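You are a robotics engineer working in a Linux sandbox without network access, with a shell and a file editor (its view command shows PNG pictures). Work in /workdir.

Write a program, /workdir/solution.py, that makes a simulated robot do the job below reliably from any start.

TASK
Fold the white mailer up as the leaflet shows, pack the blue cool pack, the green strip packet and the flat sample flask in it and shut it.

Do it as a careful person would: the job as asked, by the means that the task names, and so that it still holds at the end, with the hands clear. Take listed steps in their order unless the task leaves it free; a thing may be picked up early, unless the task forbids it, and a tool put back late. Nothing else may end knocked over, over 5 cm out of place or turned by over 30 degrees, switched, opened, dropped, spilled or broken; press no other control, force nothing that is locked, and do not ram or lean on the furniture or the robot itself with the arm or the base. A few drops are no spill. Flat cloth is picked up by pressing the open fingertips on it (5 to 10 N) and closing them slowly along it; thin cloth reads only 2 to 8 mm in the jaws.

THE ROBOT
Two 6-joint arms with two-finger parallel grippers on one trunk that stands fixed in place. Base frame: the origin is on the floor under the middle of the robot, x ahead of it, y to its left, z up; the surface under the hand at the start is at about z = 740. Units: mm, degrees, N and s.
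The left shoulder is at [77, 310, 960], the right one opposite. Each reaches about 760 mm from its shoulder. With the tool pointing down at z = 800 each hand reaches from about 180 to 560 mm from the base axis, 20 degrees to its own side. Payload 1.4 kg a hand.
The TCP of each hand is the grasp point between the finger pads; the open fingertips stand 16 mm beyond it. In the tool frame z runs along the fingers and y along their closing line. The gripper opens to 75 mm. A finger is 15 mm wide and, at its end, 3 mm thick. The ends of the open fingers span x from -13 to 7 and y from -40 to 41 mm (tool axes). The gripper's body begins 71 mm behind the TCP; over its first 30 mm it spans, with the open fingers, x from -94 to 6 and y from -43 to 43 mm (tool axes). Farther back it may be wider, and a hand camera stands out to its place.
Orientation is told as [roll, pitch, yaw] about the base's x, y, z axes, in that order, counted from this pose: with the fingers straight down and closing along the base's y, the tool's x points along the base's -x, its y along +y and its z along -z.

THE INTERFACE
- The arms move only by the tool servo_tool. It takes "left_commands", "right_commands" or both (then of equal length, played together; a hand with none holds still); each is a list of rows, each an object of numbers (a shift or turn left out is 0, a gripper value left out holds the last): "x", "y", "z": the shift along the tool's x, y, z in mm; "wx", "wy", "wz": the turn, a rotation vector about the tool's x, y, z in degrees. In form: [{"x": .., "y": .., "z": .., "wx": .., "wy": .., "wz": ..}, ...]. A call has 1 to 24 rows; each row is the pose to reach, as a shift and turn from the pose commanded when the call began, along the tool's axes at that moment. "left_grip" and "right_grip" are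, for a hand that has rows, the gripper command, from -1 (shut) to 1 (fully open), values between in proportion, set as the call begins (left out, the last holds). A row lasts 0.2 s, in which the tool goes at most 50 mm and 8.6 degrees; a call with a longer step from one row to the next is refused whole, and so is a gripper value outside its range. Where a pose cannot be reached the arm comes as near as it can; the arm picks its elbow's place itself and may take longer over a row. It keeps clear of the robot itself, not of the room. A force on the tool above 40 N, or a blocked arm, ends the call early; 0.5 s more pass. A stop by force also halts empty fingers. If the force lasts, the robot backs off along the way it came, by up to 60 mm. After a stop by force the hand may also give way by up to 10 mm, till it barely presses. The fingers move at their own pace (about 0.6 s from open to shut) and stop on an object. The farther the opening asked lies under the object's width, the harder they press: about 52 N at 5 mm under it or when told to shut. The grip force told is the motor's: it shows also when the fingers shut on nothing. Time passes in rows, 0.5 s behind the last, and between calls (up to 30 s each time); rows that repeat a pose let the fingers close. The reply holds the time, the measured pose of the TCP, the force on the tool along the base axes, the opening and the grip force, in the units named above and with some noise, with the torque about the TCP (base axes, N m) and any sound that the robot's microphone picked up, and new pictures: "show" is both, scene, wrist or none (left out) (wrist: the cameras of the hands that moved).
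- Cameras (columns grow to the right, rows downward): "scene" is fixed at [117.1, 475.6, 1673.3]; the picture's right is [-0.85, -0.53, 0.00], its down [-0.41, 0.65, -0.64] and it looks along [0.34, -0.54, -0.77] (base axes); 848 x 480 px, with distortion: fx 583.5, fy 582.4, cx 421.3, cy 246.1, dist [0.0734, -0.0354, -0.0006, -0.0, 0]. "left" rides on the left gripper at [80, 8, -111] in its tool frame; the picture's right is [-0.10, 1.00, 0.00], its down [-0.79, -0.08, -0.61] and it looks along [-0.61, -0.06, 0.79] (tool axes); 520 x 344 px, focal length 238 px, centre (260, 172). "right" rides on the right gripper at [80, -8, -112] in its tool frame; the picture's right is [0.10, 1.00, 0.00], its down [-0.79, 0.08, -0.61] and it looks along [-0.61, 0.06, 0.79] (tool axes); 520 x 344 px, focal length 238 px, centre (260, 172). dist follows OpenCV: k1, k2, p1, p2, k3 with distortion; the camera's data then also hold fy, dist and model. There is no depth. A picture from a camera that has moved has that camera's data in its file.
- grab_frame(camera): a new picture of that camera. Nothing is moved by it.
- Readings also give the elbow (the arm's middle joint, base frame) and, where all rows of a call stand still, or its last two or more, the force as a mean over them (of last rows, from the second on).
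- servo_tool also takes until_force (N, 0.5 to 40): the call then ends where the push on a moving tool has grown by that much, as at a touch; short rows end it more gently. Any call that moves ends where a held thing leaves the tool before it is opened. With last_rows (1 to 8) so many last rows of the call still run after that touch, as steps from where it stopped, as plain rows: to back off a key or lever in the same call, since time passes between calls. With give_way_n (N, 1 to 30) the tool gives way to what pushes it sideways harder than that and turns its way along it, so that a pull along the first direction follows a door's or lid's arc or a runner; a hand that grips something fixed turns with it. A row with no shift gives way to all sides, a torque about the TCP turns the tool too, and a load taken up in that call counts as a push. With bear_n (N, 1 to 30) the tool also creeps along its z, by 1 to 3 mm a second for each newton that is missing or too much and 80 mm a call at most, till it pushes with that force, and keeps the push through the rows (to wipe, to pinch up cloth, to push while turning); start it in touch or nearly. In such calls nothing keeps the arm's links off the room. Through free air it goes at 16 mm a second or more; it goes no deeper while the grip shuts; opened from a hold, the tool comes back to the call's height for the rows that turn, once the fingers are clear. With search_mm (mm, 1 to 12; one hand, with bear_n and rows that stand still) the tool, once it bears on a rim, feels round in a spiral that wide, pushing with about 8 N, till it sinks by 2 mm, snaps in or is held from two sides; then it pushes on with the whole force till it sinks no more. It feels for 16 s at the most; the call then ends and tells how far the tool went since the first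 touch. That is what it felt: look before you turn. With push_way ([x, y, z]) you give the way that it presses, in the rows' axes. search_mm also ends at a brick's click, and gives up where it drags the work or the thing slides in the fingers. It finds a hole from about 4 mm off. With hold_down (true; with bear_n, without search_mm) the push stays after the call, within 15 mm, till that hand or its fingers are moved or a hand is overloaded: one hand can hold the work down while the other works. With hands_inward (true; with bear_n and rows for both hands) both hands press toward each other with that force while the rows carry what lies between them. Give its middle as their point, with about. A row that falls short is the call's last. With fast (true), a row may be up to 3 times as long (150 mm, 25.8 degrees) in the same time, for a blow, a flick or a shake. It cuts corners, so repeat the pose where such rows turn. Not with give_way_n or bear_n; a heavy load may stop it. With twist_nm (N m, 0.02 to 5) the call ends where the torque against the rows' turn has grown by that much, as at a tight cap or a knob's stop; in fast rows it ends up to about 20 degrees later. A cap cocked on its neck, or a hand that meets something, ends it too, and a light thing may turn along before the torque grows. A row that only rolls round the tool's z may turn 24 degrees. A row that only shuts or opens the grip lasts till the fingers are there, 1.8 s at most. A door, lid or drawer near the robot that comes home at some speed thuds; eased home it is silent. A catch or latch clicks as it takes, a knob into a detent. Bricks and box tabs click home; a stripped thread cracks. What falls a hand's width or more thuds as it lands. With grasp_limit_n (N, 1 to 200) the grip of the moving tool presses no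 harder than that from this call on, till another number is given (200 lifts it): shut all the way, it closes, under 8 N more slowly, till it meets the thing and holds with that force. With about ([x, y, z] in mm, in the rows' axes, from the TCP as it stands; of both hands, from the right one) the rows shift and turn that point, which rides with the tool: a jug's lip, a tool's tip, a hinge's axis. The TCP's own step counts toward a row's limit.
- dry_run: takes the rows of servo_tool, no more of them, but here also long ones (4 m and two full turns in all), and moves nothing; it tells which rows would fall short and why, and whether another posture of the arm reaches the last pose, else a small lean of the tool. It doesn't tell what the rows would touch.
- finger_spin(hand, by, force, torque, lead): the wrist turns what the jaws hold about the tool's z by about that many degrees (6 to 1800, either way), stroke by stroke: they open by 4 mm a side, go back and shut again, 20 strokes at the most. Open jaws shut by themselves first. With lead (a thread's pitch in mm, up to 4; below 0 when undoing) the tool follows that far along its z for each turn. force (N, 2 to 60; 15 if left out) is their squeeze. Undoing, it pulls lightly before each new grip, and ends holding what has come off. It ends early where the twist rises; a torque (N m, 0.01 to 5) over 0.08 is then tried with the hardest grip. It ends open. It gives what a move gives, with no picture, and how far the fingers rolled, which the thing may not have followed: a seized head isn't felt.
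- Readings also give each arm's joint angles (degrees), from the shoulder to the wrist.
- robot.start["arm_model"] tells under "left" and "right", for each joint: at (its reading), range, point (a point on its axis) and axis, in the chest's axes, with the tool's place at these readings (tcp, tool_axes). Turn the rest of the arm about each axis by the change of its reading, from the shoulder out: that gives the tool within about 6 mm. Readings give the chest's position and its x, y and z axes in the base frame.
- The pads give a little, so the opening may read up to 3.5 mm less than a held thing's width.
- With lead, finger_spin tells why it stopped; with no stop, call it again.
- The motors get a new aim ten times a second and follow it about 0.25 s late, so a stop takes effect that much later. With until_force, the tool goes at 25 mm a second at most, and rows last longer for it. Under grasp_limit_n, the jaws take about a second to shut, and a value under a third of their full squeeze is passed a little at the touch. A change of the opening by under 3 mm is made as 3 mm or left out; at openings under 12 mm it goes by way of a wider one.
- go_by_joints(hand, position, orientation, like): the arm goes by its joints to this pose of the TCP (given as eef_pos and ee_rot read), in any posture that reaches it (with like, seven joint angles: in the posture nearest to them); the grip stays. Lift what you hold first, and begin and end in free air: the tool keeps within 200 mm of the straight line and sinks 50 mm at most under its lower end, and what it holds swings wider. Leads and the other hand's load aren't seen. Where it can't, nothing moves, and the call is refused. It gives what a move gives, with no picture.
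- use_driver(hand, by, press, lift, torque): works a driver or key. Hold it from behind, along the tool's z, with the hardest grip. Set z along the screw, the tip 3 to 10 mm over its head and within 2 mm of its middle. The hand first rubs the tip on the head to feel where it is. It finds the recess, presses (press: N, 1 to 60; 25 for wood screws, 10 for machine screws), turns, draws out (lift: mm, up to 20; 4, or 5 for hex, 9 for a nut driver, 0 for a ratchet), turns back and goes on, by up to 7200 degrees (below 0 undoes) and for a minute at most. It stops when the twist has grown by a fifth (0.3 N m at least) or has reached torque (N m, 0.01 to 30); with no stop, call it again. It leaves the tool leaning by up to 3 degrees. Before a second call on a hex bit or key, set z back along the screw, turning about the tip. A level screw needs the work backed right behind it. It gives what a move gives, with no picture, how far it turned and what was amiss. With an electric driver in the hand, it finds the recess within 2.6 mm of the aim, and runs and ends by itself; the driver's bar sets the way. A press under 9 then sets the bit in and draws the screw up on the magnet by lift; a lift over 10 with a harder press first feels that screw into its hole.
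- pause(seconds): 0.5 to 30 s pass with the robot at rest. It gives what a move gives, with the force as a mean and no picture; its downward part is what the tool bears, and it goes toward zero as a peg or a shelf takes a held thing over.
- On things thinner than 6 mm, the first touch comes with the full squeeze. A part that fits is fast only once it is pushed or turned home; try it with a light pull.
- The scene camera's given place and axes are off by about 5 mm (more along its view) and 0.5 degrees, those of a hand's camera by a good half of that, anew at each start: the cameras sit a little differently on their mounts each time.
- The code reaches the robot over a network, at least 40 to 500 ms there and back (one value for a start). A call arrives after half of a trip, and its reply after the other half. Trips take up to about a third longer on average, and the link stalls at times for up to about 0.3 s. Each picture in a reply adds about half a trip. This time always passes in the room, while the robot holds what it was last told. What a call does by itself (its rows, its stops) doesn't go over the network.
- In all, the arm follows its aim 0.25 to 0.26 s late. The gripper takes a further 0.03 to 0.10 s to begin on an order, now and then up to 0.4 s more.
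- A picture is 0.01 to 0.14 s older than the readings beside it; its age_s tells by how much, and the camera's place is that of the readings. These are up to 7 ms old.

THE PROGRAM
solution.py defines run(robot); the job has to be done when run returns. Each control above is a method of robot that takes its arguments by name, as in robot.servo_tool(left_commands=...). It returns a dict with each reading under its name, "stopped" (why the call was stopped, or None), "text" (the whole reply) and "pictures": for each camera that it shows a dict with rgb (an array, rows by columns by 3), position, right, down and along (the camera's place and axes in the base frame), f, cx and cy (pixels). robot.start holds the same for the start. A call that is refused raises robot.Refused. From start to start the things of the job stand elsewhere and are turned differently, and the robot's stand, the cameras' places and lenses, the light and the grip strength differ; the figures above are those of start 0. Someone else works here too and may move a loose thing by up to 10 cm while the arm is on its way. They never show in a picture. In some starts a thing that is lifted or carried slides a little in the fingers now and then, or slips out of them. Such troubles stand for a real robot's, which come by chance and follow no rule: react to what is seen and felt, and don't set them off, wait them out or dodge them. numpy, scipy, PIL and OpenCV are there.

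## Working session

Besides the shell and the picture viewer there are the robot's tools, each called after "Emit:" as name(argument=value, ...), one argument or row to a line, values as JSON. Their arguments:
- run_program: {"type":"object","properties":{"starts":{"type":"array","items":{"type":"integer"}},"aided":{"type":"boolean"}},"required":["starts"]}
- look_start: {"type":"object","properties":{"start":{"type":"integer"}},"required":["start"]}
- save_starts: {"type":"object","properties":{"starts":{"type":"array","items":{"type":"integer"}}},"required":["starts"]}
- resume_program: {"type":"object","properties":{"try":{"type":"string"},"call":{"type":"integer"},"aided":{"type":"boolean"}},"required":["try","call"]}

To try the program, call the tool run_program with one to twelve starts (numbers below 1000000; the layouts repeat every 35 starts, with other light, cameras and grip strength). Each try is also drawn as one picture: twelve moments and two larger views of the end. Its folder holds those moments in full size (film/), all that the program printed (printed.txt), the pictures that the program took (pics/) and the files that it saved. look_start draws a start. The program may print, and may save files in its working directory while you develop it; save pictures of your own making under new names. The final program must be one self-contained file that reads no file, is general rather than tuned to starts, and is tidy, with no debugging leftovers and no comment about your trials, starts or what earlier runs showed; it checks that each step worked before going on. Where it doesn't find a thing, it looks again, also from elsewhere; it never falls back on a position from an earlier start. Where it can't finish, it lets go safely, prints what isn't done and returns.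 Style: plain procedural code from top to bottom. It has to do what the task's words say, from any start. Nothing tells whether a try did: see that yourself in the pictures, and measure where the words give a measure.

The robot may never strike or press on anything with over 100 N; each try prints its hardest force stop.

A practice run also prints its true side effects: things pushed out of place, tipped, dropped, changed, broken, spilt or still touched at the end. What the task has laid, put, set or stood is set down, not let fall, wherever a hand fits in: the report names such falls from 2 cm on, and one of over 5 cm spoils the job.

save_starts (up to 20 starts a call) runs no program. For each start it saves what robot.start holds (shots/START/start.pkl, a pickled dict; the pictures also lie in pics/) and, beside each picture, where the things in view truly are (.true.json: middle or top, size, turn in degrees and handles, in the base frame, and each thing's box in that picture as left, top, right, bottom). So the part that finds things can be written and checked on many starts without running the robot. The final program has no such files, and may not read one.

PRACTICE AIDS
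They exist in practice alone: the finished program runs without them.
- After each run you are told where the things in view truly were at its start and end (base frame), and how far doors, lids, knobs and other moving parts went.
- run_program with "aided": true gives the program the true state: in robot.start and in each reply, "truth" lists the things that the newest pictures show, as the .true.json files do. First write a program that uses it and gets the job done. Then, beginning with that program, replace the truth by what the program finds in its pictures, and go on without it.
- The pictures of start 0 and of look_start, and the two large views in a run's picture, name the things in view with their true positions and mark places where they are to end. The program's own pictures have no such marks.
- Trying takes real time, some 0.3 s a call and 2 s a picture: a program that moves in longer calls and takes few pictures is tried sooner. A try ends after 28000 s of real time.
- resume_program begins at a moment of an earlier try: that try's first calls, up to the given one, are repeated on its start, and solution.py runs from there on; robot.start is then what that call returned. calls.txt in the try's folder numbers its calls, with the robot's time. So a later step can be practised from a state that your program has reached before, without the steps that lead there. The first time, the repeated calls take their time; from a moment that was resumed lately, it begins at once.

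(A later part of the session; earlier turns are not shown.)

View /workdir/dev/z.png

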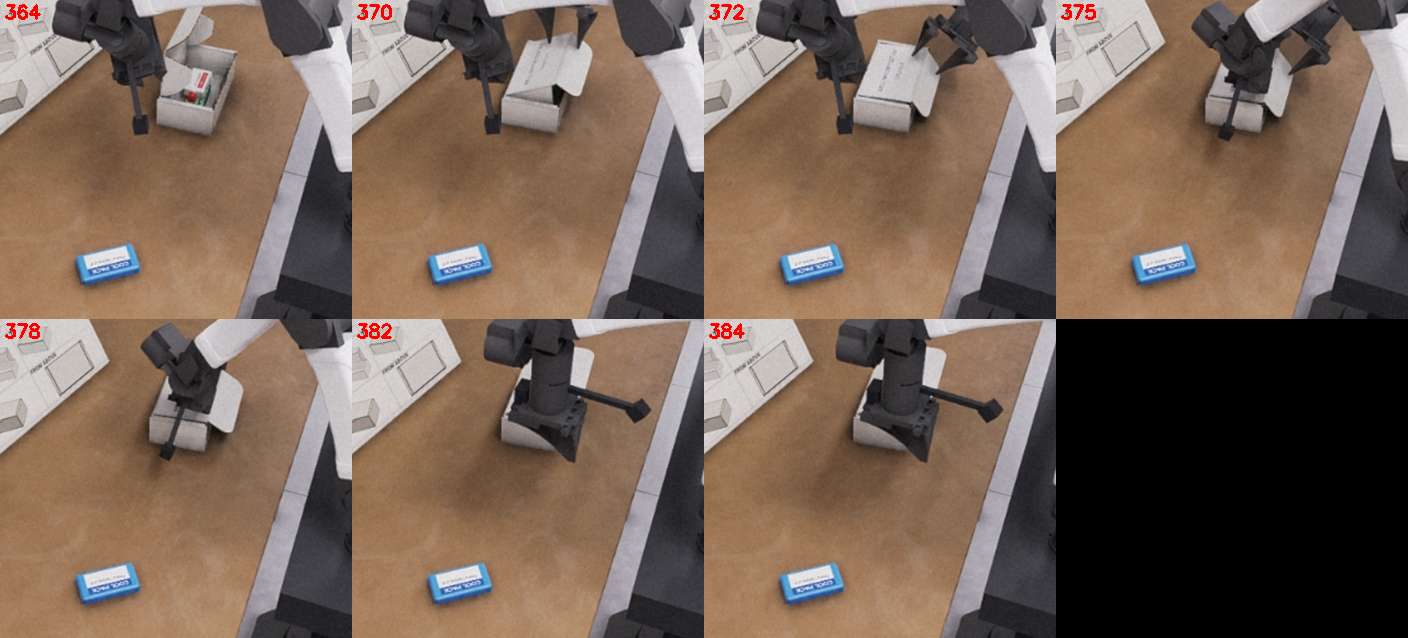

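```bash
cd /workdir/dev && cat main.py
```

```text
"""Fold the white mailer, pack the cool pack, the strip packet and the flask in it, and shut it."""
import re
from collections import namedtuple
from types import SimpleNamespace

import cv2
import numpy as np
from scipy.spatial.transform import Rotation

TABLE = 740.0
LEFT, RIGHT = -1, 1
NAME = {LEFT: "left", RIGHT: "right"}
S = SimpleNamespace()


class Failed(Exception):
    pass


# ---------------------------------------------------------------- geometry

def vec(*v):
    return np.array(v, float)


def unit(v):
    v = np.array(v, float)
    return v / np.linalg.norm(v)


def sin(a):
    return np.sin(np.radians(a))


def cos(a):
    return np.cos(np.radians(a))


def atan(y, x):
    return np.degrees(np.arctan2(y, x))


def wrap(a):
    return (a + 180) % 360 - 180


def turn(v):
    """Rotation matrix of a rotation vector in degrees."""
    return cv2.Rodrigues(np.radians(np.array(v, float)))[0]


def turn_of(R):
    return np.degrees(Rotation.from_matrix(R).as_rotvec())


def rx(a):
    return turn((a, 0, 0))


def ry(a):
    return turn((0, a, 0))


def rz(a):
    return turn((0, 0, a))


def attitude(along, camera):
    """Tool axes with the fingers pointing along one direction and the camera's side facing another."""
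    z = unit(along)
    x = unit(vec(*camera) - z * (z @ vec(*camera)))
    return np.c_[x, np.cross(z, x), z]


def leaning(heading, lean, roll=0):
    """Fingers that point down and by `lean` toward `heading`; with no roll the camera trails."""
    return rz(heading) @ ry(-lean) @ rz(roll) @ DOWN


DOWN = np.diag([-1.0, 1.0, -1.0])

# ---------------------------------------------------------------- the arms

LOW = vec(-148, -88, 2, -88, 2, -118)
HIGH = vec(173, 118, 175, 88, 178, 118)
STIFFNESS = vec(60, 68, 60, 12, 11.3, 9)  # N m per radian
FRICTION = vec(.3, .5, .5, .4, .4, .3)  # degrees by which a joint trails its command
FLANGE = np.array([[0, 0, 1.0], [0, 1, 0], [-1, 0, 0]])
TIP = vec(0, 0, 16)
HAND_CORNERS = np.array([(x, y * s, z) for s in (1, -1) for x, y, z in (
    (104, 22, -104), (104, 22, -138), (70, 22, -104), (8, 43, -60), (8, 43, -101), (-94, 43, -50), (-94, 43, -101),
    (-44, 32, -190), (-12, 0, -190))], float)


def shoulder(hand):
    return vec(60, -300 * hand, 960)


def chain(hand, q):
    """The tool's place and axes, and a point and the axis of each joint."""
    R = rz(hand * q[0])
    p0 = shoulder(hand)
    p1 = p0 + R @ vec(20, 0, 0)
    axes = [vec(0, 0, hand)] + [R[:, 1]] * 3
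    R = R @ ry(q[1])
    p2 = p1 + R @ vec(0, 0, 264)
    R = R @ ry(q[2] - 90)
    p3 = p2 + R @ vec(245, 0, 60)
    R = R @ ry(q[3])
    p4 = p3 + R @ vec(74, 0, 0)
    axes.append(-hand * R[:, 2])
    R = R @ rz(-hand * (q[4] - 90))
    axes.append(hand * R[:, 0])
    R = R @ rx(hand * q[5])
    return p4 + R @ vec(166.3, 0, -44), R @ FLANGE, np.array([p0, p1, p2, p3, p4, p4]), np.array(axes)


def joints(hand, p, R):
    """Joint angles for a tool pose, and how many degrees they keep from their limits."""
    w = p - R @ vec(44, 0, 166.3) - shoulder(hand)
    azimuth = atan(w[1], w[0])
    M = rz(-azimuth) @ R @ FLANGE.T
    swing = np.degrees(np.arcsin(np.clip(M[1, 0], -1, 1)))
    pitch = wrap(atan(-M[2, 0], M[0, 0]) - 90) + 90
    N = (ry(pitch) @ rz(swing)).T @ M
    u, v = np.hypot(w[0], w[1]) - 20 - 74 * cos(pitch), w[2] + 74 * sin(pitch)
    span, upper, fore = np.hypot(u, v), 264, np.hypot(245, 60)
    bend = np.degrees(np.arccos(np.clip((span ** 2 - upper ** 2 - fore ** 2) / (2 * upper * fore), -1, 1)))
    lift = atan(u, v) - atan(fore * sin(bend), upper + fore * cos(bend))
    elbow = bend + atan(60, 245)
    q = vec(hand * azimuth, lift, elbow, pitch - lift - elbow + 90, 90 - hand * swing, hand * atan(N[2, 1], N[1, 1]))
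    return q, min((q - LOW).min(), (HIGH - q).min(), (upper + fore - span) / 2)


def read_pose(hand):
    R = Rotation.from_euler("xyz", S.reply[NAME[hand] + "_ee_rot"], degrees=True).as_matrix() @ DOWN
    return vec(*S.reply[NAME[hand] + "_eef_pos"]), R


def read_joints(hand):
    return joints(hand, *read_pose(hand))[0]


def joint_error(hand):
    """True minus read joint angles: the joints' offsets and the first joint's play."""
    return S.offset[hand] + vec(S.play[hand] * S.slack[hand], 0, 0, 0, 0, 0)


def true_pose(hand):
    return chain(hand, read_joints(hand) + joint_error(hand))[:2]


def width(hand):
    return S.reply[NAME[hand] + "_width"]


# A waypoint: where a point of the tool is to be, the tool's axes, the force that it is to exert,
# that point in tool axes, and the longest step of a row on the way there.
Way = namedtuple("Way", "at R force point step")


def way(at, R, force=(0, 0, 0), point=TIP, step=45):
    return Way(vec(*at), R, vec(*force), vec(*point), step)


def box_way(at, R, force=(0, 0, 0), point=TIP, step=45):
    """The same, given in the mailer's frame."""
    M = rz(S.box[2])
    return way(from_box(at), M @ R, M @ vec(*force), point, step)


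def from_box(at):
    return vec(S.box[0], S.box[1], TABLE) + rz(S.box[2]) @ vec(*at)


def to_box(at):
    return rz(-S.box[2]) @ (at - vec(S.box[0], S.box[1], TABLE))


def point_now(hand, point=TIP):
    p, R = true_pose(hand)
    return p + R @ vec(*point)


def way_joints(hand, w):
    """Joint angles for a waypoint, and how well they keep from their limits and the hand from the trunk."""
    p = w.at - w.R @ w.point
    q, margin = joints(hand, p, w.R)
    corners = HAND_CORNERS @ w.R.T + p
    from_trunk = np.maximum(corners[:, 0] - 160, np.abs(corners[:, 2] - 821) - 41).min()
    return q, min(margin, from_trunk / 3)


def between(a, b, n):
    start = a.at + a.R @ (b.point - a.point)
    spin = turn_of(a.R.T @ b.R)
    return [Way(start + (b.at - start) * t, a.R @ turn(spin * t), a.force + (b.force - a.force) * t, b.point, b.step)
            for t in np.arange(1, n + 1) / n]


def rows_between(a, b):
    far = np.linalg.norm(b.at - a.at - a.R @ (b.point - a.point)) + 3 * np.linalg.norm(b.force - a.force)
    spin = np.linalg.norm(turn_of(a.R.T @ b.R))
    return between(a, b, max(1, int(np.ceil(max(far / b.step, spin / (15 if b.step >= 30 else 8)) - .01))))


def command_for(hand, w):
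    """The pose to command so that the soft, rubbing, miscalibrated arm gets to a waypoint with its force."""
    q = way_joints(hand, w)[0]
    points, axes = chain(hand, q)[2:]
    give = np.degrees(np.cross(axes, (w.at - points) / 1000) @ w.force / STIFFNESS)
    S.drift[hand] = np.clip(S.drift[hand] + (q - S.last_joints[hand]) / .4, -1, 1)
    S.last_joints[hand] = q
    S.slack[hand] = np.clip(-S.drift[hand][0] - give[0] / .15, -1, 1)
    q = q + give + FRICTION * S.drift[hand] - joint_error(hand)
    if w.force.any():
        q[2] = max(q[2], 20)
    return chain(hand, np.clip(q, np.maximum(LOW + 1, (-200, -200, 18, -200, -200, -200)), HIGH - 1))[:2]


def servo(paths, grips, options):
    """Plays up to 24 commanded poses for each hand."""
    call = dict(options)
    for hand, path in paths.items():
        p0, R0 = S.command[hand]
        rows = []
        for p, R in path:
            if np.linalg.norm(p - S.command[hand][0]) > 48 or np.linalg.norm(turn_of(S.command[hand][1].T @ R)) > 8.4:
                call["fast"] = True
            rows.append(dict(zip(("x", "y", "z", "wx", "wy", "wz"), map(float, (*R0.T @ (p - p0), *turn_of(R0.T @ R))))))
            S.command[hand] = p, R
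        call[NAME[hand] + "_commands"] = rows
        if hand in grips:
            call[NAME[hand] + "_grip"] = float(np.clip(grips[hand] / 37.5 - 1, -1, 1))
    S.reply = S.robot.servo_tool(**call)
    S.heard += S.reply["text"]
    return S.reply["stopped"] or ("out of reach" if "out of reach" in S.reply["text"] else "")


def move(ways, grips=None, dwell=0, loaded=False, **options):
    """Takes each hand through its waypoints, all hands together; grips are openings in mm.
    Card that gives way in the jaws stops the robot as a lost load does: unless loaded, the move then goes on."""
    grips, paths = grips or {}, {}
    for hand, hand_ways in ways.items():
        paths[hand] = [S.command[hand]]
        for w in hand_ways:
            paths[hand] += [command_for(hand, row) for row in rows_between(S.aim[hand], w)]
            S.aim[hand] = w
    for hand in grips:
        paths.setdefault(hand, [S.command[hand]])
    count = max(2, max(len(path) for path in paths.values()) + dwell)
    first, stops = 1, 0
    while first < count:
        rows = range(first, min(first + 24, count))
        stop = servo({hand: [path[min(k, len(path) - 1)] for k in rows] for hand, path in paths.items()}, grips, options)
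        if not stop:
            first += 24
        elif "left the tool" in stop and not loaded and stops < 4:
            stops += 1
            first = max(0, first + int(re.search(r"row (\d+)", stop + " row 1").group(1)) - 2)
            for hand in NAME:
                paths.setdefault(hand, [S.command[hand]])
                S.command[hand] = read_pose(hand)
        else:
            for hand in NAME:
                take_pose_as_aim(hand)
            return False
    return True


def take_pose_as_aim(hand):
    S.command[hand] = read_pose(hand)
    S.last_joints[hand] = read_joints(hand) + joint_error(hand)
    S.aim[hand] = way(point_now(hand), true_pose(hand)[1])


def begin(robot):
    S.robot, S.reply, S.heard = robot, robot.start, ""
    S.offset = {hand: np.zeros(6) for hand in NAME}
    S.drift = {hand: np.zeros(6) for hand in NAME}
    S.play = {hand: .3 for hand in NAME}
    S.slack = {hand: 0.0 for hand in NAME}
    S.command, S.aim, S.last_joints = {}, {}, {}
    S.folds = {name: 0.0 for name in PANELS if name != "base"}
    S.tone = {hand: unit((15, 11, 7)) for hand in NAME}
    S.mount = {hand: told_mount(hand, robot.start["pictures"][NAME[hand]]) for hand in NAME}
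    S.box = vec(420, 0, 0)
    S.doubt = np.diag(vec(300, 300, 180, *[1, 1, 1.5, 2.5, 2.5, 2.5, .3] * 2) ** 2)
    for hand in NAME:
        take_pose_as_aim(hand)


# ---------------------------------------------------------------- the mailer
# Its frame: the origin under the middle of the base, x to its right, y toward the lid.

CARD = 2.6
Panel = namedtuple("Panel", "parent hinge axis outline")


def mirrored(half):
    return np.array(half + [(-x, y) for x, y in half[::-1] if x], float)


PANELS = {
    "base": Panel(None, (0, 0), (1, 0), mirrored([(98.2, 54), (98.2, -54)])),
    "front": Panel("base", (0, -54), (-1, 0), mirrored([(96, -54), (96, -117), (10, -117), (7, -110), (0, -107)])),
    "back": Panel("base", (0, 54), (1, 0), mirrored([(96, 117), (96, 54)])),
    "lid": Panel("back", (0, 117), (1, 0), mirrored([(88.4, 221.5), (88.4, 117)])),
    "flap": Panel("lid", (0, 221.5), (1, 0),
                  mirrored([(62, 277.5), (70, 276), (77, 271.5), (81.5, 265), (83, 257), (83, 221.5)])),
}
for side in NAME:
    ear = np.array([(95, 114.5), (120, 113), (144, 99), (144, 60), (141, 57), (95, 57)])
    for name, parent, x, outline in (
            ("front ear", "front", 95, ear[::-1] * (1, -1)),
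            ("back ear", "back", 95, ear),
            ("outer", "base", 98.2, [(98.2, 55.3), (162, 55.3), (162, -55.3), (98.2, -55.3)]),
            ("top", ("outer", side), 161.2, [(161.2, 52), (168.2, 52), (168.2, -52), (161.2, -52)]),
            ("inner", ("top", side), 168.2, [(168.2, 51.8), (227.5, 49), (227.5, -49), (168.2, -51.8)]),
            ("wing", "lid", 87, [(87, 215.8), (140.5, 196), (140.5, 164), (132, 151), (122, 139), (110, 128.5),
                                 (98, 121.5), (87, 119)])):
        PANELS[name, side] = Panel(parent, (side * x, 0), (0, -side), (np.array(outline) * (side, 1))[::side])


def panel_frames(folds):
    """For each panel, the turn and shift that take a point of the flat blank to its folded place."""
    frames = {"base": (np.eye(3), np.zeros(3))}
    for name, panel in PANELS.items():
        if panel.parent:
            R, p = frames[panel.parent]
            hinge, fold = vec(*panel.hinge, CARD / 2), turn(vec(*panel.axis, 0) * folds.get(name, 0))
            frames[name] = R @ fold, p + R @ (hinge - fold @ hinge)
    return frames


def on_panel(name, x, y, folds, above=0):
    R, p = panel_frames(folds)[name]
    return R @ vec(x, y, CARD / 2 + above) + p


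def lineage(name):
    return [name] + lineage(PANELS[name].parent) if name else []


def rim_samples(outline, step=6):
    """Points along an outline and its direction there."""
    samples = []
    for a, b in zip(outline, np.roll(outline, -1, 0)):
        n = int(np.linalg.norm(b - a) / step + .3)
        samples += [(*(a + (b - a) * (k + .5) / n), *unit(b - a)) for k in range(n)]
    return np.array(samples)


RIMS = {name: rim_samples(panel.outline) for name, panel in PANELS.items()}

# ---------------------------------------------------------------- pictures

# `contrast` is each pixel's distance from the table's colour, `table` marks the pixels that have that colour.
Shot = namedtuple("Shot", "hand joints slack opening f centre rgb contrast table")
FINGER_EDGE = np.array([(6, .1, 16), (6, 1.8, 16), (6.8, 5.6, -11.6), (6.8, 22.8, -51.5)])


def shot_of(hand, picture):
    rgb = cv2.GaussianBlur(picture["rgb"].astype(np.float32), (0, 0), .7)
    r, g, b = rgb.transpose(2, 0, 1)
    brown = (r > 1.45 * b) & (r > 1.12 * g) & (r < 1.75 * g) & (g > 1.1 * b) & (r > 45)
    if brown.sum() > 3000:
        S.tone[hand] = unit(np.median(rgb[brown], 0))
    contrast = np.linalg.norm(np.cross(rgb, S.tone[hand]), axis=2).astype(np.float32)
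    table = (contrast < .13 * np.linalg.norm(rgb, axis=2)) & (r > 35)
    return Shot(hand, read_joints(hand), S.slack[hand], width(hand), picture["f"], vec(picture["cx"], picture["cy"]),
                rgb, contrast, table)


def snap(hand):
    return shot_of(hand, S.robot.grab_frame(camera=NAME[hand])["pictures"][NAME[hand]])


def told_mount(hand, picture):
    p, R = read_pose(hand)
    u, _, v = np.linalg.svd(np.c_[picture["right"], picture["down"], picture["along"]])
    return R.T @ (picture["position"] - p), R.T @ u @ v


def shot_chain(shot):
    play = vec(S.play[shot.hand] * shot.slack, 0, 0, 0, 0, 0)
    return chain(shot.hand, shot.joints + S.offset[shot.hand] + play)


def camera_of(shot):
    p, R = shot_chain(shot)[:2]
    place, axes = S.mount[shot.hand]
    return p + R @ place, R @ axes


def project(shot, camera, points):
    seen = (points - camera[0]) @ camera[1]
    return shot.centre + shot.f * seen[..., :2] / np.maximum(seen[..., 2:], 5)


def sample(image, uv):
    return cv2.remap(image, uv[..., 0].astype(np.float32), uv[..., 1].astype(np.float32), cv2.INTER_LINEAR)


def robust_step(J, misses, scale, information, so_far):
    """A Gauss-Newton step that discounts outliers, and the information that the measurements add."""
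    step = np.zeros(J.shape[1])
    for _ in range(6):
        weights = 1 / (1 + ((misses - J @ step) / scale) ** 2) ** 2
        gained = J.T @ (J * weights[:, None])
        step = np.linalg.solve(gained + information, J.T @ (weights * misses) - information @ so_far)
    return step, gained


def find_mount(shot):
    """Corrects the camera's place on the hand from the outline of the open fingers against the white card."""
    grey = shot.rgb.mean(2)
    place, axes = S.mount[shot.hand]
    edge = FINGER_EDGE + (0, shot.opening / 2, 0)
    stretches = [(a * (1, s, 1), b * (1, s, 1), s, n)
                 for s in (1, -1) for a, b, n in zip(edge, edge[1:], (6, 12, 16))]
    points = np.array([a + (b - a) * (k + 2) / (n + 3) for a, b, s, n in stretches for k in range(n)])
    along = np.array([unit(b - a) * s for a, b, s, n in stretches for k in range(n)])
    tips = np.array([(6, s * (shot.opening / 2 + .9), 16) for s in (1, -1)])
    found = []
    for u, v in project(shot, (place, axes), tips).astype(int):
        patch = grey[v - 14:v + 22, u - 14:u + 15]
        labels = cv2.connectedComponents((patch < np.percentile(patch, (10, 90)).mean()).astype(np.uint8))[1]
        if np.percentile(patch[0], 20) < 2 * np.percentile(patch, 5) or not labels[-1].any():
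            return None
        rows, columns = np.nonzero(labels == np.bincount(labels[-1][labels[-1] > 0]).argmax())
        found.append((u - 14 + columns[rows <= rows.min() + 1].mean(), v - 14.5 + rows.min()))

    def slopes(at, shift):
        return np.stack([project(shot, (place + shift + e * .01, axes), at) - project(shot, (place + shift, axes), at)
                         for e in np.eye(3)], -1) / .01

    shift = np.zeros(3)
    for _ in range(3):
        misses = (found - project(shot, (place + shift, axes), tips)).ravel()
        shift += robust_step(slopes(tips, shift).reshape(4, 3), misses, 100, np.eye(3) * .02, shift)[0]
    coarse = shift.copy()
    for reach in (5, 3, 2):
        uv = project(shot, (place + shift, axes), points)
        normal = normals(project(shot, (place + shift, axes), points + along * .1) - uv)
        offsets = np.arange(-reach - .5, reach + .51, .25)
        values = sample(grey, uv[:, None] + normal[:, None] * offsets[:, None])
        rise = np.maximum(values[:, 4:] - values[:, :-4], 0)
        peak = np.maximum(rise - .6 * rise.max(1, keepdims=True), 0) + 1e-9
        clear = rise.max(1) > 8
        J = np.einsum("nij,ni->nj", slopes(points, shift), normal)
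        shift += robust_step(J[clear], (peak @ offsets[2:-2] / peak.sum(1))[clear], 1, np.eye(3) * .05, shift - coarse)[0]
    return shift + (1, 0, -2.5) if np.linalg.norm(shift) < 12 else None


def normals(directions):
    return np.c_[directions[:, 1], -directions[:, 0]] / (np.linalg.norm(directions, axis=1)[:, None] + 1e-9)


def find_edges(shot, uv, normal, reach):
    """How far along each outward normal a thing gives way to the table, and whether it does."""
    offsets = np.arange(-reach - 3, reach + 3.01, .5)
    lines = uv[:, None] + normal[:, None] * offsets[:, None]
    contrast, table = sample(shot.contrast, lines), sample(shot.table.astype(np.float32), lines)
    drop = (contrast[:, 5:-7] - contrast[:, 7:-5]) * (contrast[:, 1:-11] > 30) * (table[:, 12:] > .5)
    n, k = np.arange(len(uv)), np.argmax(drop * np.exp(-.5 * (offsets[6:-6] / reach) ** 2), 1)
    k = np.clip(k, 1, drop.shape[1] - 2)
    before, at, after = drop[n, k - 1], drop[n, k], drop[n, k + 1]
    fine = np.clip((before - after) / (2 * (before - 2 * at + after) - 1e-6), -1, 1)
    return offsets[6:-6][k] + fine / 2, at > 7


def placed_panels(box, folds, eye):
    """Each panel's axes, and the place of its origin on the face that is turned to the eye."""
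    M, placed = rz(box[2]), {}
    for name, (R, p) in panel_frames(folds).items():
        R, p = M @ R, M @ p + (box[0], box[1], TABLE)
        placed[name] = R, p + R[:, 2] * CARD * (R[:, 2] @ (eye - p) > 0)
    return placed


def silhouette(polygons, shape):
    mask = np.zeros(shape, np.uint8)
    for polygon in polygons:
        cv2.fillPoly(mask, [np.round(np.clip(polygon, -4000, 4000) * 8).astype(np.int32)], 1, shift=3)
    return mask


def outlines(placed):
    return [PANELS[name].outline @ R[:, :2].T + p for name, (R, p) in placed.items()]


def mailer_rim(shot, camera, folds):
    """The points of the mailer's silhouette in a picture: place, pixel, outward normal and panel."""
    placed = placed_panels(S.box, folds, camera[0])
    names = [name for name in placed for _ in RIMS[name]]
    points = np.concatenate([RIMS[name][:, :2] @ R[:, :2].T + p for name, (R, p) in placed.items()])
    along = np.concatenate([RIMS[name][:, 2:] @ R[:, :2].T for name, (R, p) in placed.items()])
    uv = project(shot, camera, points)
    normal = normals(project(shot, camera, points + along) - uv)
    covered = silhouette([project(shot, camera, o) for o in outlines(placed)], shot.table.shape).astype(np.float32)
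    ahead, behind = (sample(covered, uv[:, None] + normal[:, None] * vec(2, 3.5, 5)[:, None] * s) for s in (1, -1))
    normal[ahead[:, 0] > behind[:, 0]] *= -1
    keep = (np.minimum(ahead.max(1), behind.max(1)) < .3) & (np.abs(ahead[:, 0] - behind[:, 0]) > .6)
    keep &= (np.abs(uv - shot.centre) < shot.centre - 3).all(1) & ((points - camera[0]) @ camera[1][:, 2] > 40)
    return points[keep], uv[keep], normal[keep], [name for name, kept in zip(names, keep) if kept]


def state_of(hand):
    """Where a hand's six joint offsets and its play lie in the estimated state, after the mailer's x, y and yaw."""
    return np.arange(7) + (3 if hand == LEFT else 10)


def fit_mailer(shot, loose=None, reaches=(10, 7, 5, 3, 2), guess=None):
    """Fits the mailer's outline to a picture: a Kalman update of its pose, of the arm's errors and of
    the loose folds (name: doubt in degrees). A guess is the pose at which the mailer seems to lie.
    Returns how many points of the outline were found."""
    hand, loose = shot.hand, loose or {}
    information = np.diag(1 / vec(*np.ones(17), 1.2, 1.2, 1.2, .4, .4, .4, *loose.values()) ** 2)
    information[:17, :17] = np.linalg.inv(S.doubt)
    so_far, found, targets = np.zeros(len(information)), 0, None
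    if guess is not None:
        flat = np.c_[np.concatenate([rim[::4, :2] for rim in RIMS.values()]), np.zeros(sum(len(rim[::4]) for rim in RIMS.values()))]
        targets = project(shot, camera_of(shot), flat @ rz(guess[2]).T + (guess[0], guess[1], TABLE))
        near = (np.abs(targets - shot.centre) < shot.centre).all(1)
        flat, targets = flat[near], targets[near]
    for reach in (0, 0, 0) * (guess is not None) + tuple(reaches):
        p, R, pivots, axes = shot_chain(shot)
        tip, (eye, lens) = p + R @ TIP, camera_of(shot)
        camera = tip + turn(so_far[20:23]) @ (eye - tip) + so_far[17:20], turn(so_far[20:23]) @ lens
        if reach:
            points, uv, normal, names = mailer_rim(shot, camera, S.folds)
            if len(points) < 10:
                return 0
            misses, clear = find_edges(shot, uv, normal, reach)
        else:
            points = np.tile(flat @ rz(S.box[2]).T + from_box((0, 0, 0)), (2, 1))
            normal, names = np.repeat(np.eye(2), len(flat), 0), ["base"] * len(points)
            misses = ((np.tile(targets, (2, 1)) - project(shot, camera, points)) * normal).sum(1)
            clear = np.ones(len(points), bool)
        here = project(shot, camera, points)
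        slope = np.stack([((project(shot, camera, points + e * .1) - here) * normal).sum(1) / .1 for e in np.eye(3)], 1)

        def swing(axis, pivot):
            return np.radians(np.cross(points - pivot, slope) @ axis)

        J = np.zeros((len(points), len(so_far)))
        J[:, :3] = np.c_[slope[:, :2], swing(vec(0, 0, 1), from_box((0, 0, 0)))]
        J[:, state_of(hand)] = -np.c_[np.transpose([swing(*joint) for joint in zip(axes, pivots)]),
                                      swing(axes[0], pivots[0]) * shot.slack]
        J[:, 17:23] = -np.c_[slope, np.transpose([swing(e, tip) for e in np.eye(3)])]
        placed = placed_panels(S.box, S.folds, eye)
        for k, name in enumerate(loose):
            R, p = placed[name]
            rides = [name in lineage(n) for n in names]
            J[:, 23 + k] = swing(R[:, :2] @ PANELS[name].axis, p + R[:, :2] @ PANELS[name].hinge) * rides
        step, gained = robust_step(J[clear], misses[clear], max(reach / 3, .8) if reach else 1000, information, so_far)
        found = int((clear & (np.abs(misses - J @ step) < 1.2)).sum())
        so_far += step
        S.box = S.box + step[:3]
        for h in NAME:
            S.offset[h], S.play[h] = S.offset[h] + step[state_of(h)[:6]], S.play[h] + step[state_of(h)[6]]
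        for k, name in enumerate(loose):
            S.folds[name] += step[23 + k]
    S.doubt = np.linalg.inv(information + gained)[:17, :17]
    S.wobble = so_far[17:23]
    return found


def doubt_mailer(shift, yaw):
    """Notes that the mailer may have moved."""
    S.doubt[:3, :3] += np.diag(vec(shift, shift, yaw) ** 2)


def from_above(shot, image, middle, half, cell, height=0.0):
    """A picture redrawn as a square map of the table: rows along x, columns along y."""
    steps = np.arange(-half, half + 1) * cell
    grid = np.stack(np.broadcast_arrays(middle[0] + steps[:, None], middle[1] + steps, TABLE + height), -1)
    return sample(image.astype(np.float32), project(shot, camera_of(shot), grid))


def search_mailer(shot, middle, reach, yaws, cell=4.0):
    """The pose near `middle` at which the mailer's silhouette best matches the gap in the table's colour."""
    eye, half, spare = camera_of(shot)[0], int(320 / cell), int(reach / cell)
    table = from_above(shot, shot.table, middle, half + spare, cell)
    best = -1, None
    for yaw in yaws:
        shadows = [(eye + (o - eye) * (eye[2] - TABLE) / np.maximum(eye[2] - o[:, 2:], 20))[:, :2]
                   for o in outlines(placed_panels((middle[0], middle[1], yaw), S.folds, eye))]
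        shape = silhouette([(o - middle[:2])[:, ::-1] / cell + half for o in shadows], (2 * half + 1,) * 2)
        blurred = cv2.GaussianBlur(shape.astype(np.float32), (0, 0), 12 / cell)
        pattern = np.where(shape, -.1 - 2 * (1 - blurred), 2 * blurred).astype(np.float32)
        _, score, _, (column, row) = cv2.minMaxLoc(cv2.matchTemplate(table, pattern, cv2.TM_CCORR))
        if score > best[0]:
            best = score, vec(middle[0] + (row - spare) * cell, middle[1] + (column - spare) * cell, yaw)
    return best[0] * cell ** 2 / 10, best[1]


# ---------------------------------------------------------------- looking about

def home(hand):
    return way((290, -290 * hand, TABLE + 190), DOWN)


def reachable(hand, ways, margin=3):
    return all(way_joints(hand, w)[1] > margin for w in ways)


def view_way(hand, target, R, distance, slant=18):
    """Puts the hand's camera at a distance from a target, which it sees at a slant from the fingers' direction."""
    return way(target - R @ vec(-sin(slant), 0, cos(slant)) * distance, R, point=S.mount[hand][0])


def heading_from_shoulder(hand, at):
    return atan(at[1] - shoulder(hand)[1], at[0] - shoulder(hand)[0])


def look(hand, loose=None, search=0):
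    """Refits the mailer to a new picture, after a search that many mm round its expected place if asked."""
    shot = snap(hand)
    guess = search_mailer(shot, S.box, search, S.box[2] + np.arange(-1, 1.01, 3 / search ** .6) * search / 4)[1] if search else None
    return fit_mailer(shot, loose, guess=guess)


def find_blank():
    shots = [shot_of(hand, S.robot.start["pictures"][NAME[hand]]) for hand in NAME]
    score, pose, shot = max(((*search_mailer(shot, vec(420, 0), 240, np.arange(-180, 180, 6)), shot) for shot in shots),
                            key=lambda found: found[0])
    S.box = pose
    return fit_mailer(shot) > 70


def calibrate(hand):
    """Views the flat blank from several postures, which tells the arm's errors and the camera's place."""
    middle = from_box((0, 10, 0))
    heading = heading_from_shoulder(hand, middle)
    shifts = []
    for lean, roll, distance, slant in ((5, 0, 300, 18), (15, -70, 280, 18), (35, 0, 260, 18), (15, 70, 280, 18),
                                        (5, 0, 205, 38), (10, 30 * hand, 205, 38)):
        views = [view_way(hand, middle, leaning(heading, lean + more, roll), distance, slant) for more in range(0, 40, 5)]
        views = [w for w in views if reachable(hand, [w]) and (w.at + w.R @ (TIP - w.point))[2] > TABLE + 35]
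        if not views:
            continue
        move({hand: [views[0]._replace(step=70)]}, {hand: 75}, dwell=1)
        shot = snap(hand)
        shifts += [shift for shift in [find_mount(shot)] if shift is not None]
        yield shot
    if shifts:
        S.mount[hand] = S.mount[hand][0] + np.median(shifts, 0), S.mount[hand][1]


def survey():
    if not find_blank():
        raise Failed("the mailer was not found")
    for hand in NAME:
        move({-hand: [home(-hand)]})
        for shot in list(calibrate(hand)):
            fit_mailer(shot, guess=search_mailer(shot, S.box, 40, S.box[2] + np.arange(-9, 10, 3))[1])
```

```bash
cd /workdir/dev && cat common.py harness.py build.py dry.py
```

```text
def tilted(toward_x, toward_y, camera):
    """Fingers that point down, their tips leading by these angles; the camera's side faces a heading."""
    return attitude((np.tan(np.radians(toward_x)), np.tan(np.radians(toward_y)), -1), (cos(camera), sin(camera), 0))


def raised(w, height, step=45):
    return w._replace(at=w.at + (0, 0, height), force=np.zeros(3), step=step)


def pushing(w, *force):
    return w._replace(force=rz(S.box[2]) @ vec(*force))


def easy(hand, at):
    """An attitude in which the hand reaches a place with its fingers as upright as may be."""
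    far = np.linalg.norm((at - shoulder(hand))[:2])
    heading = heading_from_shoulder(hand, at)
    lean = np.interp(far, (400, 720), (0, 52))
    return leaning(heading, lean, np.interp(far, (330, 450), (50, 0)) * hand - heading * .5)


def poses_between(start, goal, n):
    return [start + t * vec(*(goal - start)[:2], wrap(goal[2] - start[2])) for t in np.linspace(0, 1, n + 1)]


def press_spots(names, poses):
    """For each hand the best place on the named flat panels to drag the mailer through these poses by."""
    flat = silhouette([(PANELS[name].outline + 300) / 4 for name in names], (150, 150))
    spots = np.argwhere(cv2.erode(cv2.dilate(flat, np.ones((3, 3))), np.ones((9, 9))))[:, ::-1] * 4.0 - 300
    paths = np.array([spots @ rz(pose[2])[:2, :2].T + pose[:2] for pose in poses])
    chosen = {}
    for hand in NAME:
        far = np.linalg.norm(paths - shoulder(hand)[:2], axis=2).max(0)
        aside = (-hand * (paths[..., 1] - np.array(poses)[:, 1:2])).min(0)
        fit = (paths[..., 0].min(0) > max(S.edge + 20, 255)) & (far < 610)
        chosen[hand] = np.argmax(np.where(fit, np.minimum(aside, 130 + aside / 10) - np.maximum(far - 480, 0) / 4, -1e6))
        if not fit.any():
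            return None
    apart = paths[:, chosen[LEFT], 1] - paths[:, chosen[RIGHT], 1]
    return {hand: paths[:, chosen[hand]] for hand in NAME} if apart.min() > 175 else None


def slide_to(goal, names, press=8):
    """Drags and turns the mailer to a pose, in strokes of two fingertips pressed on its flat panels."""
    for _ in range(8):
        spin = wrap(goal[2] - S.box[2])
        if abs(spin) < 5 and np.linalg.norm((goal - S.box)[:2]) < 15:
            return
        for most in (100, 80, 65, 50, 35, 20, 0):
            end = vec(goal[0], goal[1], S.box[2] + np.clip(spin * 1.12, -most, most))
            poses = poses_between(S.box, end, int(max(abs(end[2] - S.box[2]) / 7, np.linalg.norm((end - S.box)[:2]) / 22)) + 2)
            paths = press_spots(names, poses)
            if paths:
                break
        else:
            raise Failed("the mailer lies out of reach")
        ways = {}
        for hand, path in paths.items():
            path = np.c_[path, np.full(len(path), TABLE + CARD)]
            down = way(path[0], easy(hand, path[0]), (0, 0, -press), step=20)
            ways[hand] = [raised(down, 60, 70), raised(down, 12), down] + [
                way(b, easy(hand, b), unit(b - a) * press * .75 + (0, 0, -press), step=60) for a, b in zip(path, path[1:])]
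        move({hand: ways[hand][:2] for hand in NAME}, {hand: 0 for hand in NAME})
        move({hand: ways[hand][2:] for hand in NAME})
        move({hand: [raised(S.aim[hand], 0), raised(S.aim[hand], 70)] for hand in NAME})
        S.box = end
        doubt_mailer(20, 8)
        for hand in NAME:
            look(hand, search=50)


def pad_of(R, heading, opening):
    """The tip of the finger whose pad faces a heading."""
    return vec(0, -opening / 2 * np.sign(R[:, 1] @ (cos(heading), sin(heading), 0)), 16)


def landing(w, height=60):
    """From above down to a waypoint, whose force comes only after the touch."""
    return [raised(w, height, 70), raised(w, 10, 30), raised(w, -1, 12), w._replace(step=20)]


def prise(hand, name, x, y, heading, roll, top, squeeze=9, press=17):
    """Lifts a flat panel: one fingertip stands behind its hinge, the other grips its edge, and the hand tips over."""
    axis, inward = vec(*PANELS[name].axis, 0), vec(cos(heading), sin(heading), 0)
    R = leaning(heading, 3, roll)
    foot = vec(x, y, CARD) + inward * 69
    move({hand: landing(box_way(foot, R, (0, 0, -press), pad_of(R, heading + 180, 75)))}, {hand: 75})
    move({}, {hand: 0}, grasp_limit_n=squeeze)
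    heel = pad_of(R, heading + 180, width(hand))
    for ts in ((5, 10), (15,), (20,), (25,), (top,)):
        move({hand: [box_way(foot, turn(axis * t) @ R, (0, 0, -press), heel, step=12) for t in ts]})
    move({hand: [raised(S.aim[hand], 0), raised(S.aim[hand], 60)]}, {hand: 75}, grasp_limit_n=200)


def felt_force(hand):
    """The force that a hand exerts, judged by how far the soft arm stays behind its aim."""
    w = S.aim[hand]
    points, axes = chain(hand, read_joints(hand) + joint_error(hand))[2:]
    levers = np.cross(axes, (w.at - points) / 1000)
    softness = 1000 * levers.T @ (levers / STIFFNESS[:, None])
    return w.force + np.linalg.solve(softness + np.eye(3) * .5, w.at - point_now(hand, w.point))


def hinge_of(name, folds):
    """A panel's hinge axis in the base frame."""
    return rz(S.box[2]) @ panel_frames(folds)[name][0] @ vec(*PANELS[name].axis, 0)


def sweep(hand, name, way_at, angles, most):
    """Pushes a panel round its hinge in steps, each with the force that the last one took."""
    for before, angle in zip(angles, angles[1:]):
        force = turn(hinge_of(name, S.folds) * (angle - before)) @ felt_force(hand)
        move({hand: [way_at(angle)._replace(force=force * min(1, most / np.linalg.norm(force)))]})


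# ================================================================ dev harness
import os, pickle, glob, time, re, traceback
np.set_printoptions(precision=1, suppress=True, linewidth=200)
ORDER = ['front wall', 'back wall', 'lid', 'tuck flap'] + [s + ' ' + n for s in ('left', 'right') for n in ('front ear', 'back ear', 'outer wall', 'wall top', 'inner wall', 'lid wing')]
SHORT = ['F', 'B', 'Lid', 'Tk'] + [s + n for s in 'lr' for n in ('fe', 'be', 'O', 'T', 'I', 'W')]
KEYS = ['front', 'back', 'lid', 'flap'] + [(n, s) for s in (-1, 1) for n in ('front ear', 'back ear', 'outer', 'top', 'inner', 'wing')]
D = SimpleNamespace(n=0, T={}, t=0, f=None, t0=time.time(), verbose=True, strict=True, fits=[])
START = int((re.findall(r'start(\d+)', os.getcwd()) or [0])[-1])


def log(*a):
    print(f'[{D.n} {D.t:.0f}s]', *a, file=D.f, flush=True)


def tbox():
    m = D.T['white mailer']
    return vec(*m['centre'][:2], m['yaw'])


def tfolds():
    return {k: D.T['white mailer ' + n]['now'] for k, n in zip(KEYS, ORDER) if 'white mailer ' + n in D.T}


def tline():
    if 'white mailer' not in D.T:
        return ''
    m = D.T['white mailer']
    return f"box {m['centre'][0]:.0f} {m['centre'][1]:.0f} {m['yaw']:.0f}" + (f" tilt{m['tilt']}" if m['tilt'] else '') + ' ' + ' '.join(
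        f"{k}={D.T['white mailer ' + n]['now']:.0f}" for k, n in zip(SHORT, ORDER) if 'white mailer ' + n in D.T and abs(D.T['white mailer ' + n]['now']) > 1.5)


def tip_line(h):
    M = rz(-S.box[2])
    return f"{'LR'[h > 0]} aim{to_box(S.aim[h].at + S.aim[h].R @ (TIP - S.aim[h].point)).round().astype(int)} tip{to_box(point_now(h)).round().astype(int)} f{(M @ felt_force(h)).round().astype(int)} w{width(h):.0f}"


class Proxy:
    def __init__(s, robot):
        s.robot, s.start, s.Refused = robot, robot.start, robot.Refused
        s.note(robot.start)

    def note(s, r):
        for t in r.get('truth') or []:
            D.T[t['name']] = t
        D.t = r.get('t', D.t)

    def __getattr__(s, name):
        def call(**kw):
            r = getattr(s.robot, name)(**kw)
            D.n += 1
            s.note(r)
            if name == 'servo_tool':
                S.reply = r
                snd = [l[:90] for l in r['text'].split('\n') if re.search('sound|heard|click|thud|short', l)]
                if D.verbose or r['stopped'] or snd:
                    log(*[tip_line(h) for h in NAME if NAME[h] + '_commands' in kw], '|', tline(), *snd, *(['STOP ' + r['stopped'][:80]] if r['stopped'] else []))
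            return r
        return call


def keep():
    os.makedirs('st', exist_ok=True)
    d = {k: v for k, v in S.__dict__.items() if k != 'robot'}
    d['reply'] = {k: v for k, v in S.reply.items() if k != 'pictures'}
    d['aim'] = {h: tuple(w) for h, w in S.aim.items()}
    pickle.dump((d, D.T), open(f'st/{D.n}.pkl', 'wb'))


def save(tag=''):
    keep()
    log('SAVE', tag, f'real {time.time() - D.t0:.0f}s', tline())


def setup(robot, res=None):
    D.f = open('log.txt', 'w')
    if res:
        d, D.T = pickle.load(open(glob.glob(f'/workdir/runs/{res[0]}')[0] + f'/st/{res[1]}.pkl', 'rb'))
        S.__dict__.update(d)
        S.aim = {h: Way(*w) for h, w in S.aim.items()}
        D.n = res[1]
        S.robot = Proxy(robot)
    else:
        begin(Proxy(robot))


def scene(tag=''):
    S.robot.grab_frame(camera='scene')
    keep()


_fit = fit_mailer


def fit_mailer(shot, loose=None, *a, **kw):
    before = S.box.copy()
    p0 = shot_chain(shot)[0]
    n = _fit(shot, loose, *a, **kw)
    if 'white mailer' in D.T:
        D.fits.append(dict(n=D.n, hand=shot.hand, q=shot.joints, slack=shot.slack, opening=shot.opening, box=tbox(), folds=tfolds(), mount=S.mount[shot.hand], est=S.box.copy(), rgb=shot.rgb.astype(np.uint8)))
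        pickle.dump(D.fits[-1], open(f'fit{len(D.fits)}.pkl', 'wb'))
    e = S.box - tbox() if 'white mailer' in D.T else S.box
    log('FIT', 'LR'[shot.hand > 0], n, 'dbox', S.box - before, 'err', vec(e[0], e[1], wrap(e[2])), 'dtcp', shot_chain(shot)[0] - p0, 'wob', getattr(S, 'wobble', ''),
        *[f'{k}={S.folds[k]:.0f}/{tfolds().get(k)}' for k in loose or {}])
    return n
DRY = False


_move = move


def move(*a, **k):
    r = _move(*a, **k)
    keep()
    if not r and D.strict:
        scene()
        raise Failed('stopped')
    return r
import sys
src=open('/workdir/dev/main.py').read()
if len(sys.argv)>1:
    src+=open('/workdir/dev/harness.py').read()+'\n\n'+open('/workdir/dev/common.py').read()+'\n\n'+open(sys.argv[1]).read()
compile(src,'s','exec'); open('/workdir/solution.py','w').write(src)
# runs solution.py against a fake robot that follows commands exactly (no pictures): catches slips in the code, limits and arm-arm meetings
import sys,os,pickle,numpy as np
os.makedirs('/tmp/dry_start27',exist_ok=True); os.chdir('/tmp/dry_start27'); sys.path.insert(0,'/workdir'); sys.path.insert(0,'/workdir/dev')
import solution as M, geo
from scipy.spatial.transform import Rotation as Ro
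from scipy.spatial import cKDTree
class Fake:
    Refused=RuntimeError
    def __init__(s):
        s.start=pickle.load(open('/workdir/shots/27/start.pkl','rb')); s.r=dict(s.start); s.r['text']=''; s.r['stopped']=None; s.t=0; s.cmd=None
    def servo_tool(s,**k):
        rows=len(k.get('left_commands') or k['right_commands']); worst={}; gap=(999,)
        for i in range(rows):
            now={}
            for h,n in M.NAME.items():
                p,R=s.cmd[h]
                if n+'_commands' in k:
                    r=k[n+'_commands'][i]; p,R=p+R@[r['x'],r['y'],r['z']],R@M.turn([r['wx'],r['wy'],r['wz']])
                    q,m=M.way_joints(h,M.way(p,R,point=(0,0,0)))
                    if m<worst.get(n,(6,))[0]: worst[n]=(round(m),i+1,q.round())
                now[h]=p,R
            C={h:geo.handpts(h,geo.way(*now[h],point=(0,0,0)),s.r[M.NAME[h]+'_width'])[0] for h in now}
            if np.linalg.norm(now[1][0]-now[-1][0])<420:
                T=cKDTree(np.concatenate([v[::3] for v in C[1].values()]))
                gap=min([gap]+[(round(T.query(v[::3],distance_upper_bound=60)[0].min().clip(0,999)),i+1,kk) for kk,v in C[-1].items()])
        s.cmd=now; s.r=dict(s.r)
        if worst or gap[0]<25: print('call',M.D.n+1,worst,'gap',gap)
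        for h,n in M.NAME.items():
            if n+'_commands' in k:
                w=M.S.aim[h]; p,R=M.chain(h,M.way_joints(h,w)[0]-M.joint_error(h))[:2]
                s.r[n+'_eef_pos']=p; s.r[n+'_ee_rot']=Ro.from_matrix(R@M.DOWN).as_euler('xyz',degrees=True)
                if n+'_grip' in k: s.r[n+'_width']=(k[n+'_grip']+1)*37.5
        s.t+=rows*.2+.7; s.r['t']=s.t; s.r['text']=''; s.r['stopped']=None; return s.r
    def grab_frame(s,camera): return {'pictures':s.start['pictures']}
    def pause(s,seconds): return s.r
M.look=lambda *a,**k: 200
M.fit_mailer=lambda *a,**k: 200
_setup=M.setup
def setup(robot,res=None):
    _setup(robot,res)
    if res: robot.r=dict(M.S.reply)
    robot.cmd=dict(M.S.command)
M.setup=setup; M.DRY=True
if __name__=='__main__':
    f=Fake(); M.run(f); print('sim time',f.t,'calls',M.D.n)
```

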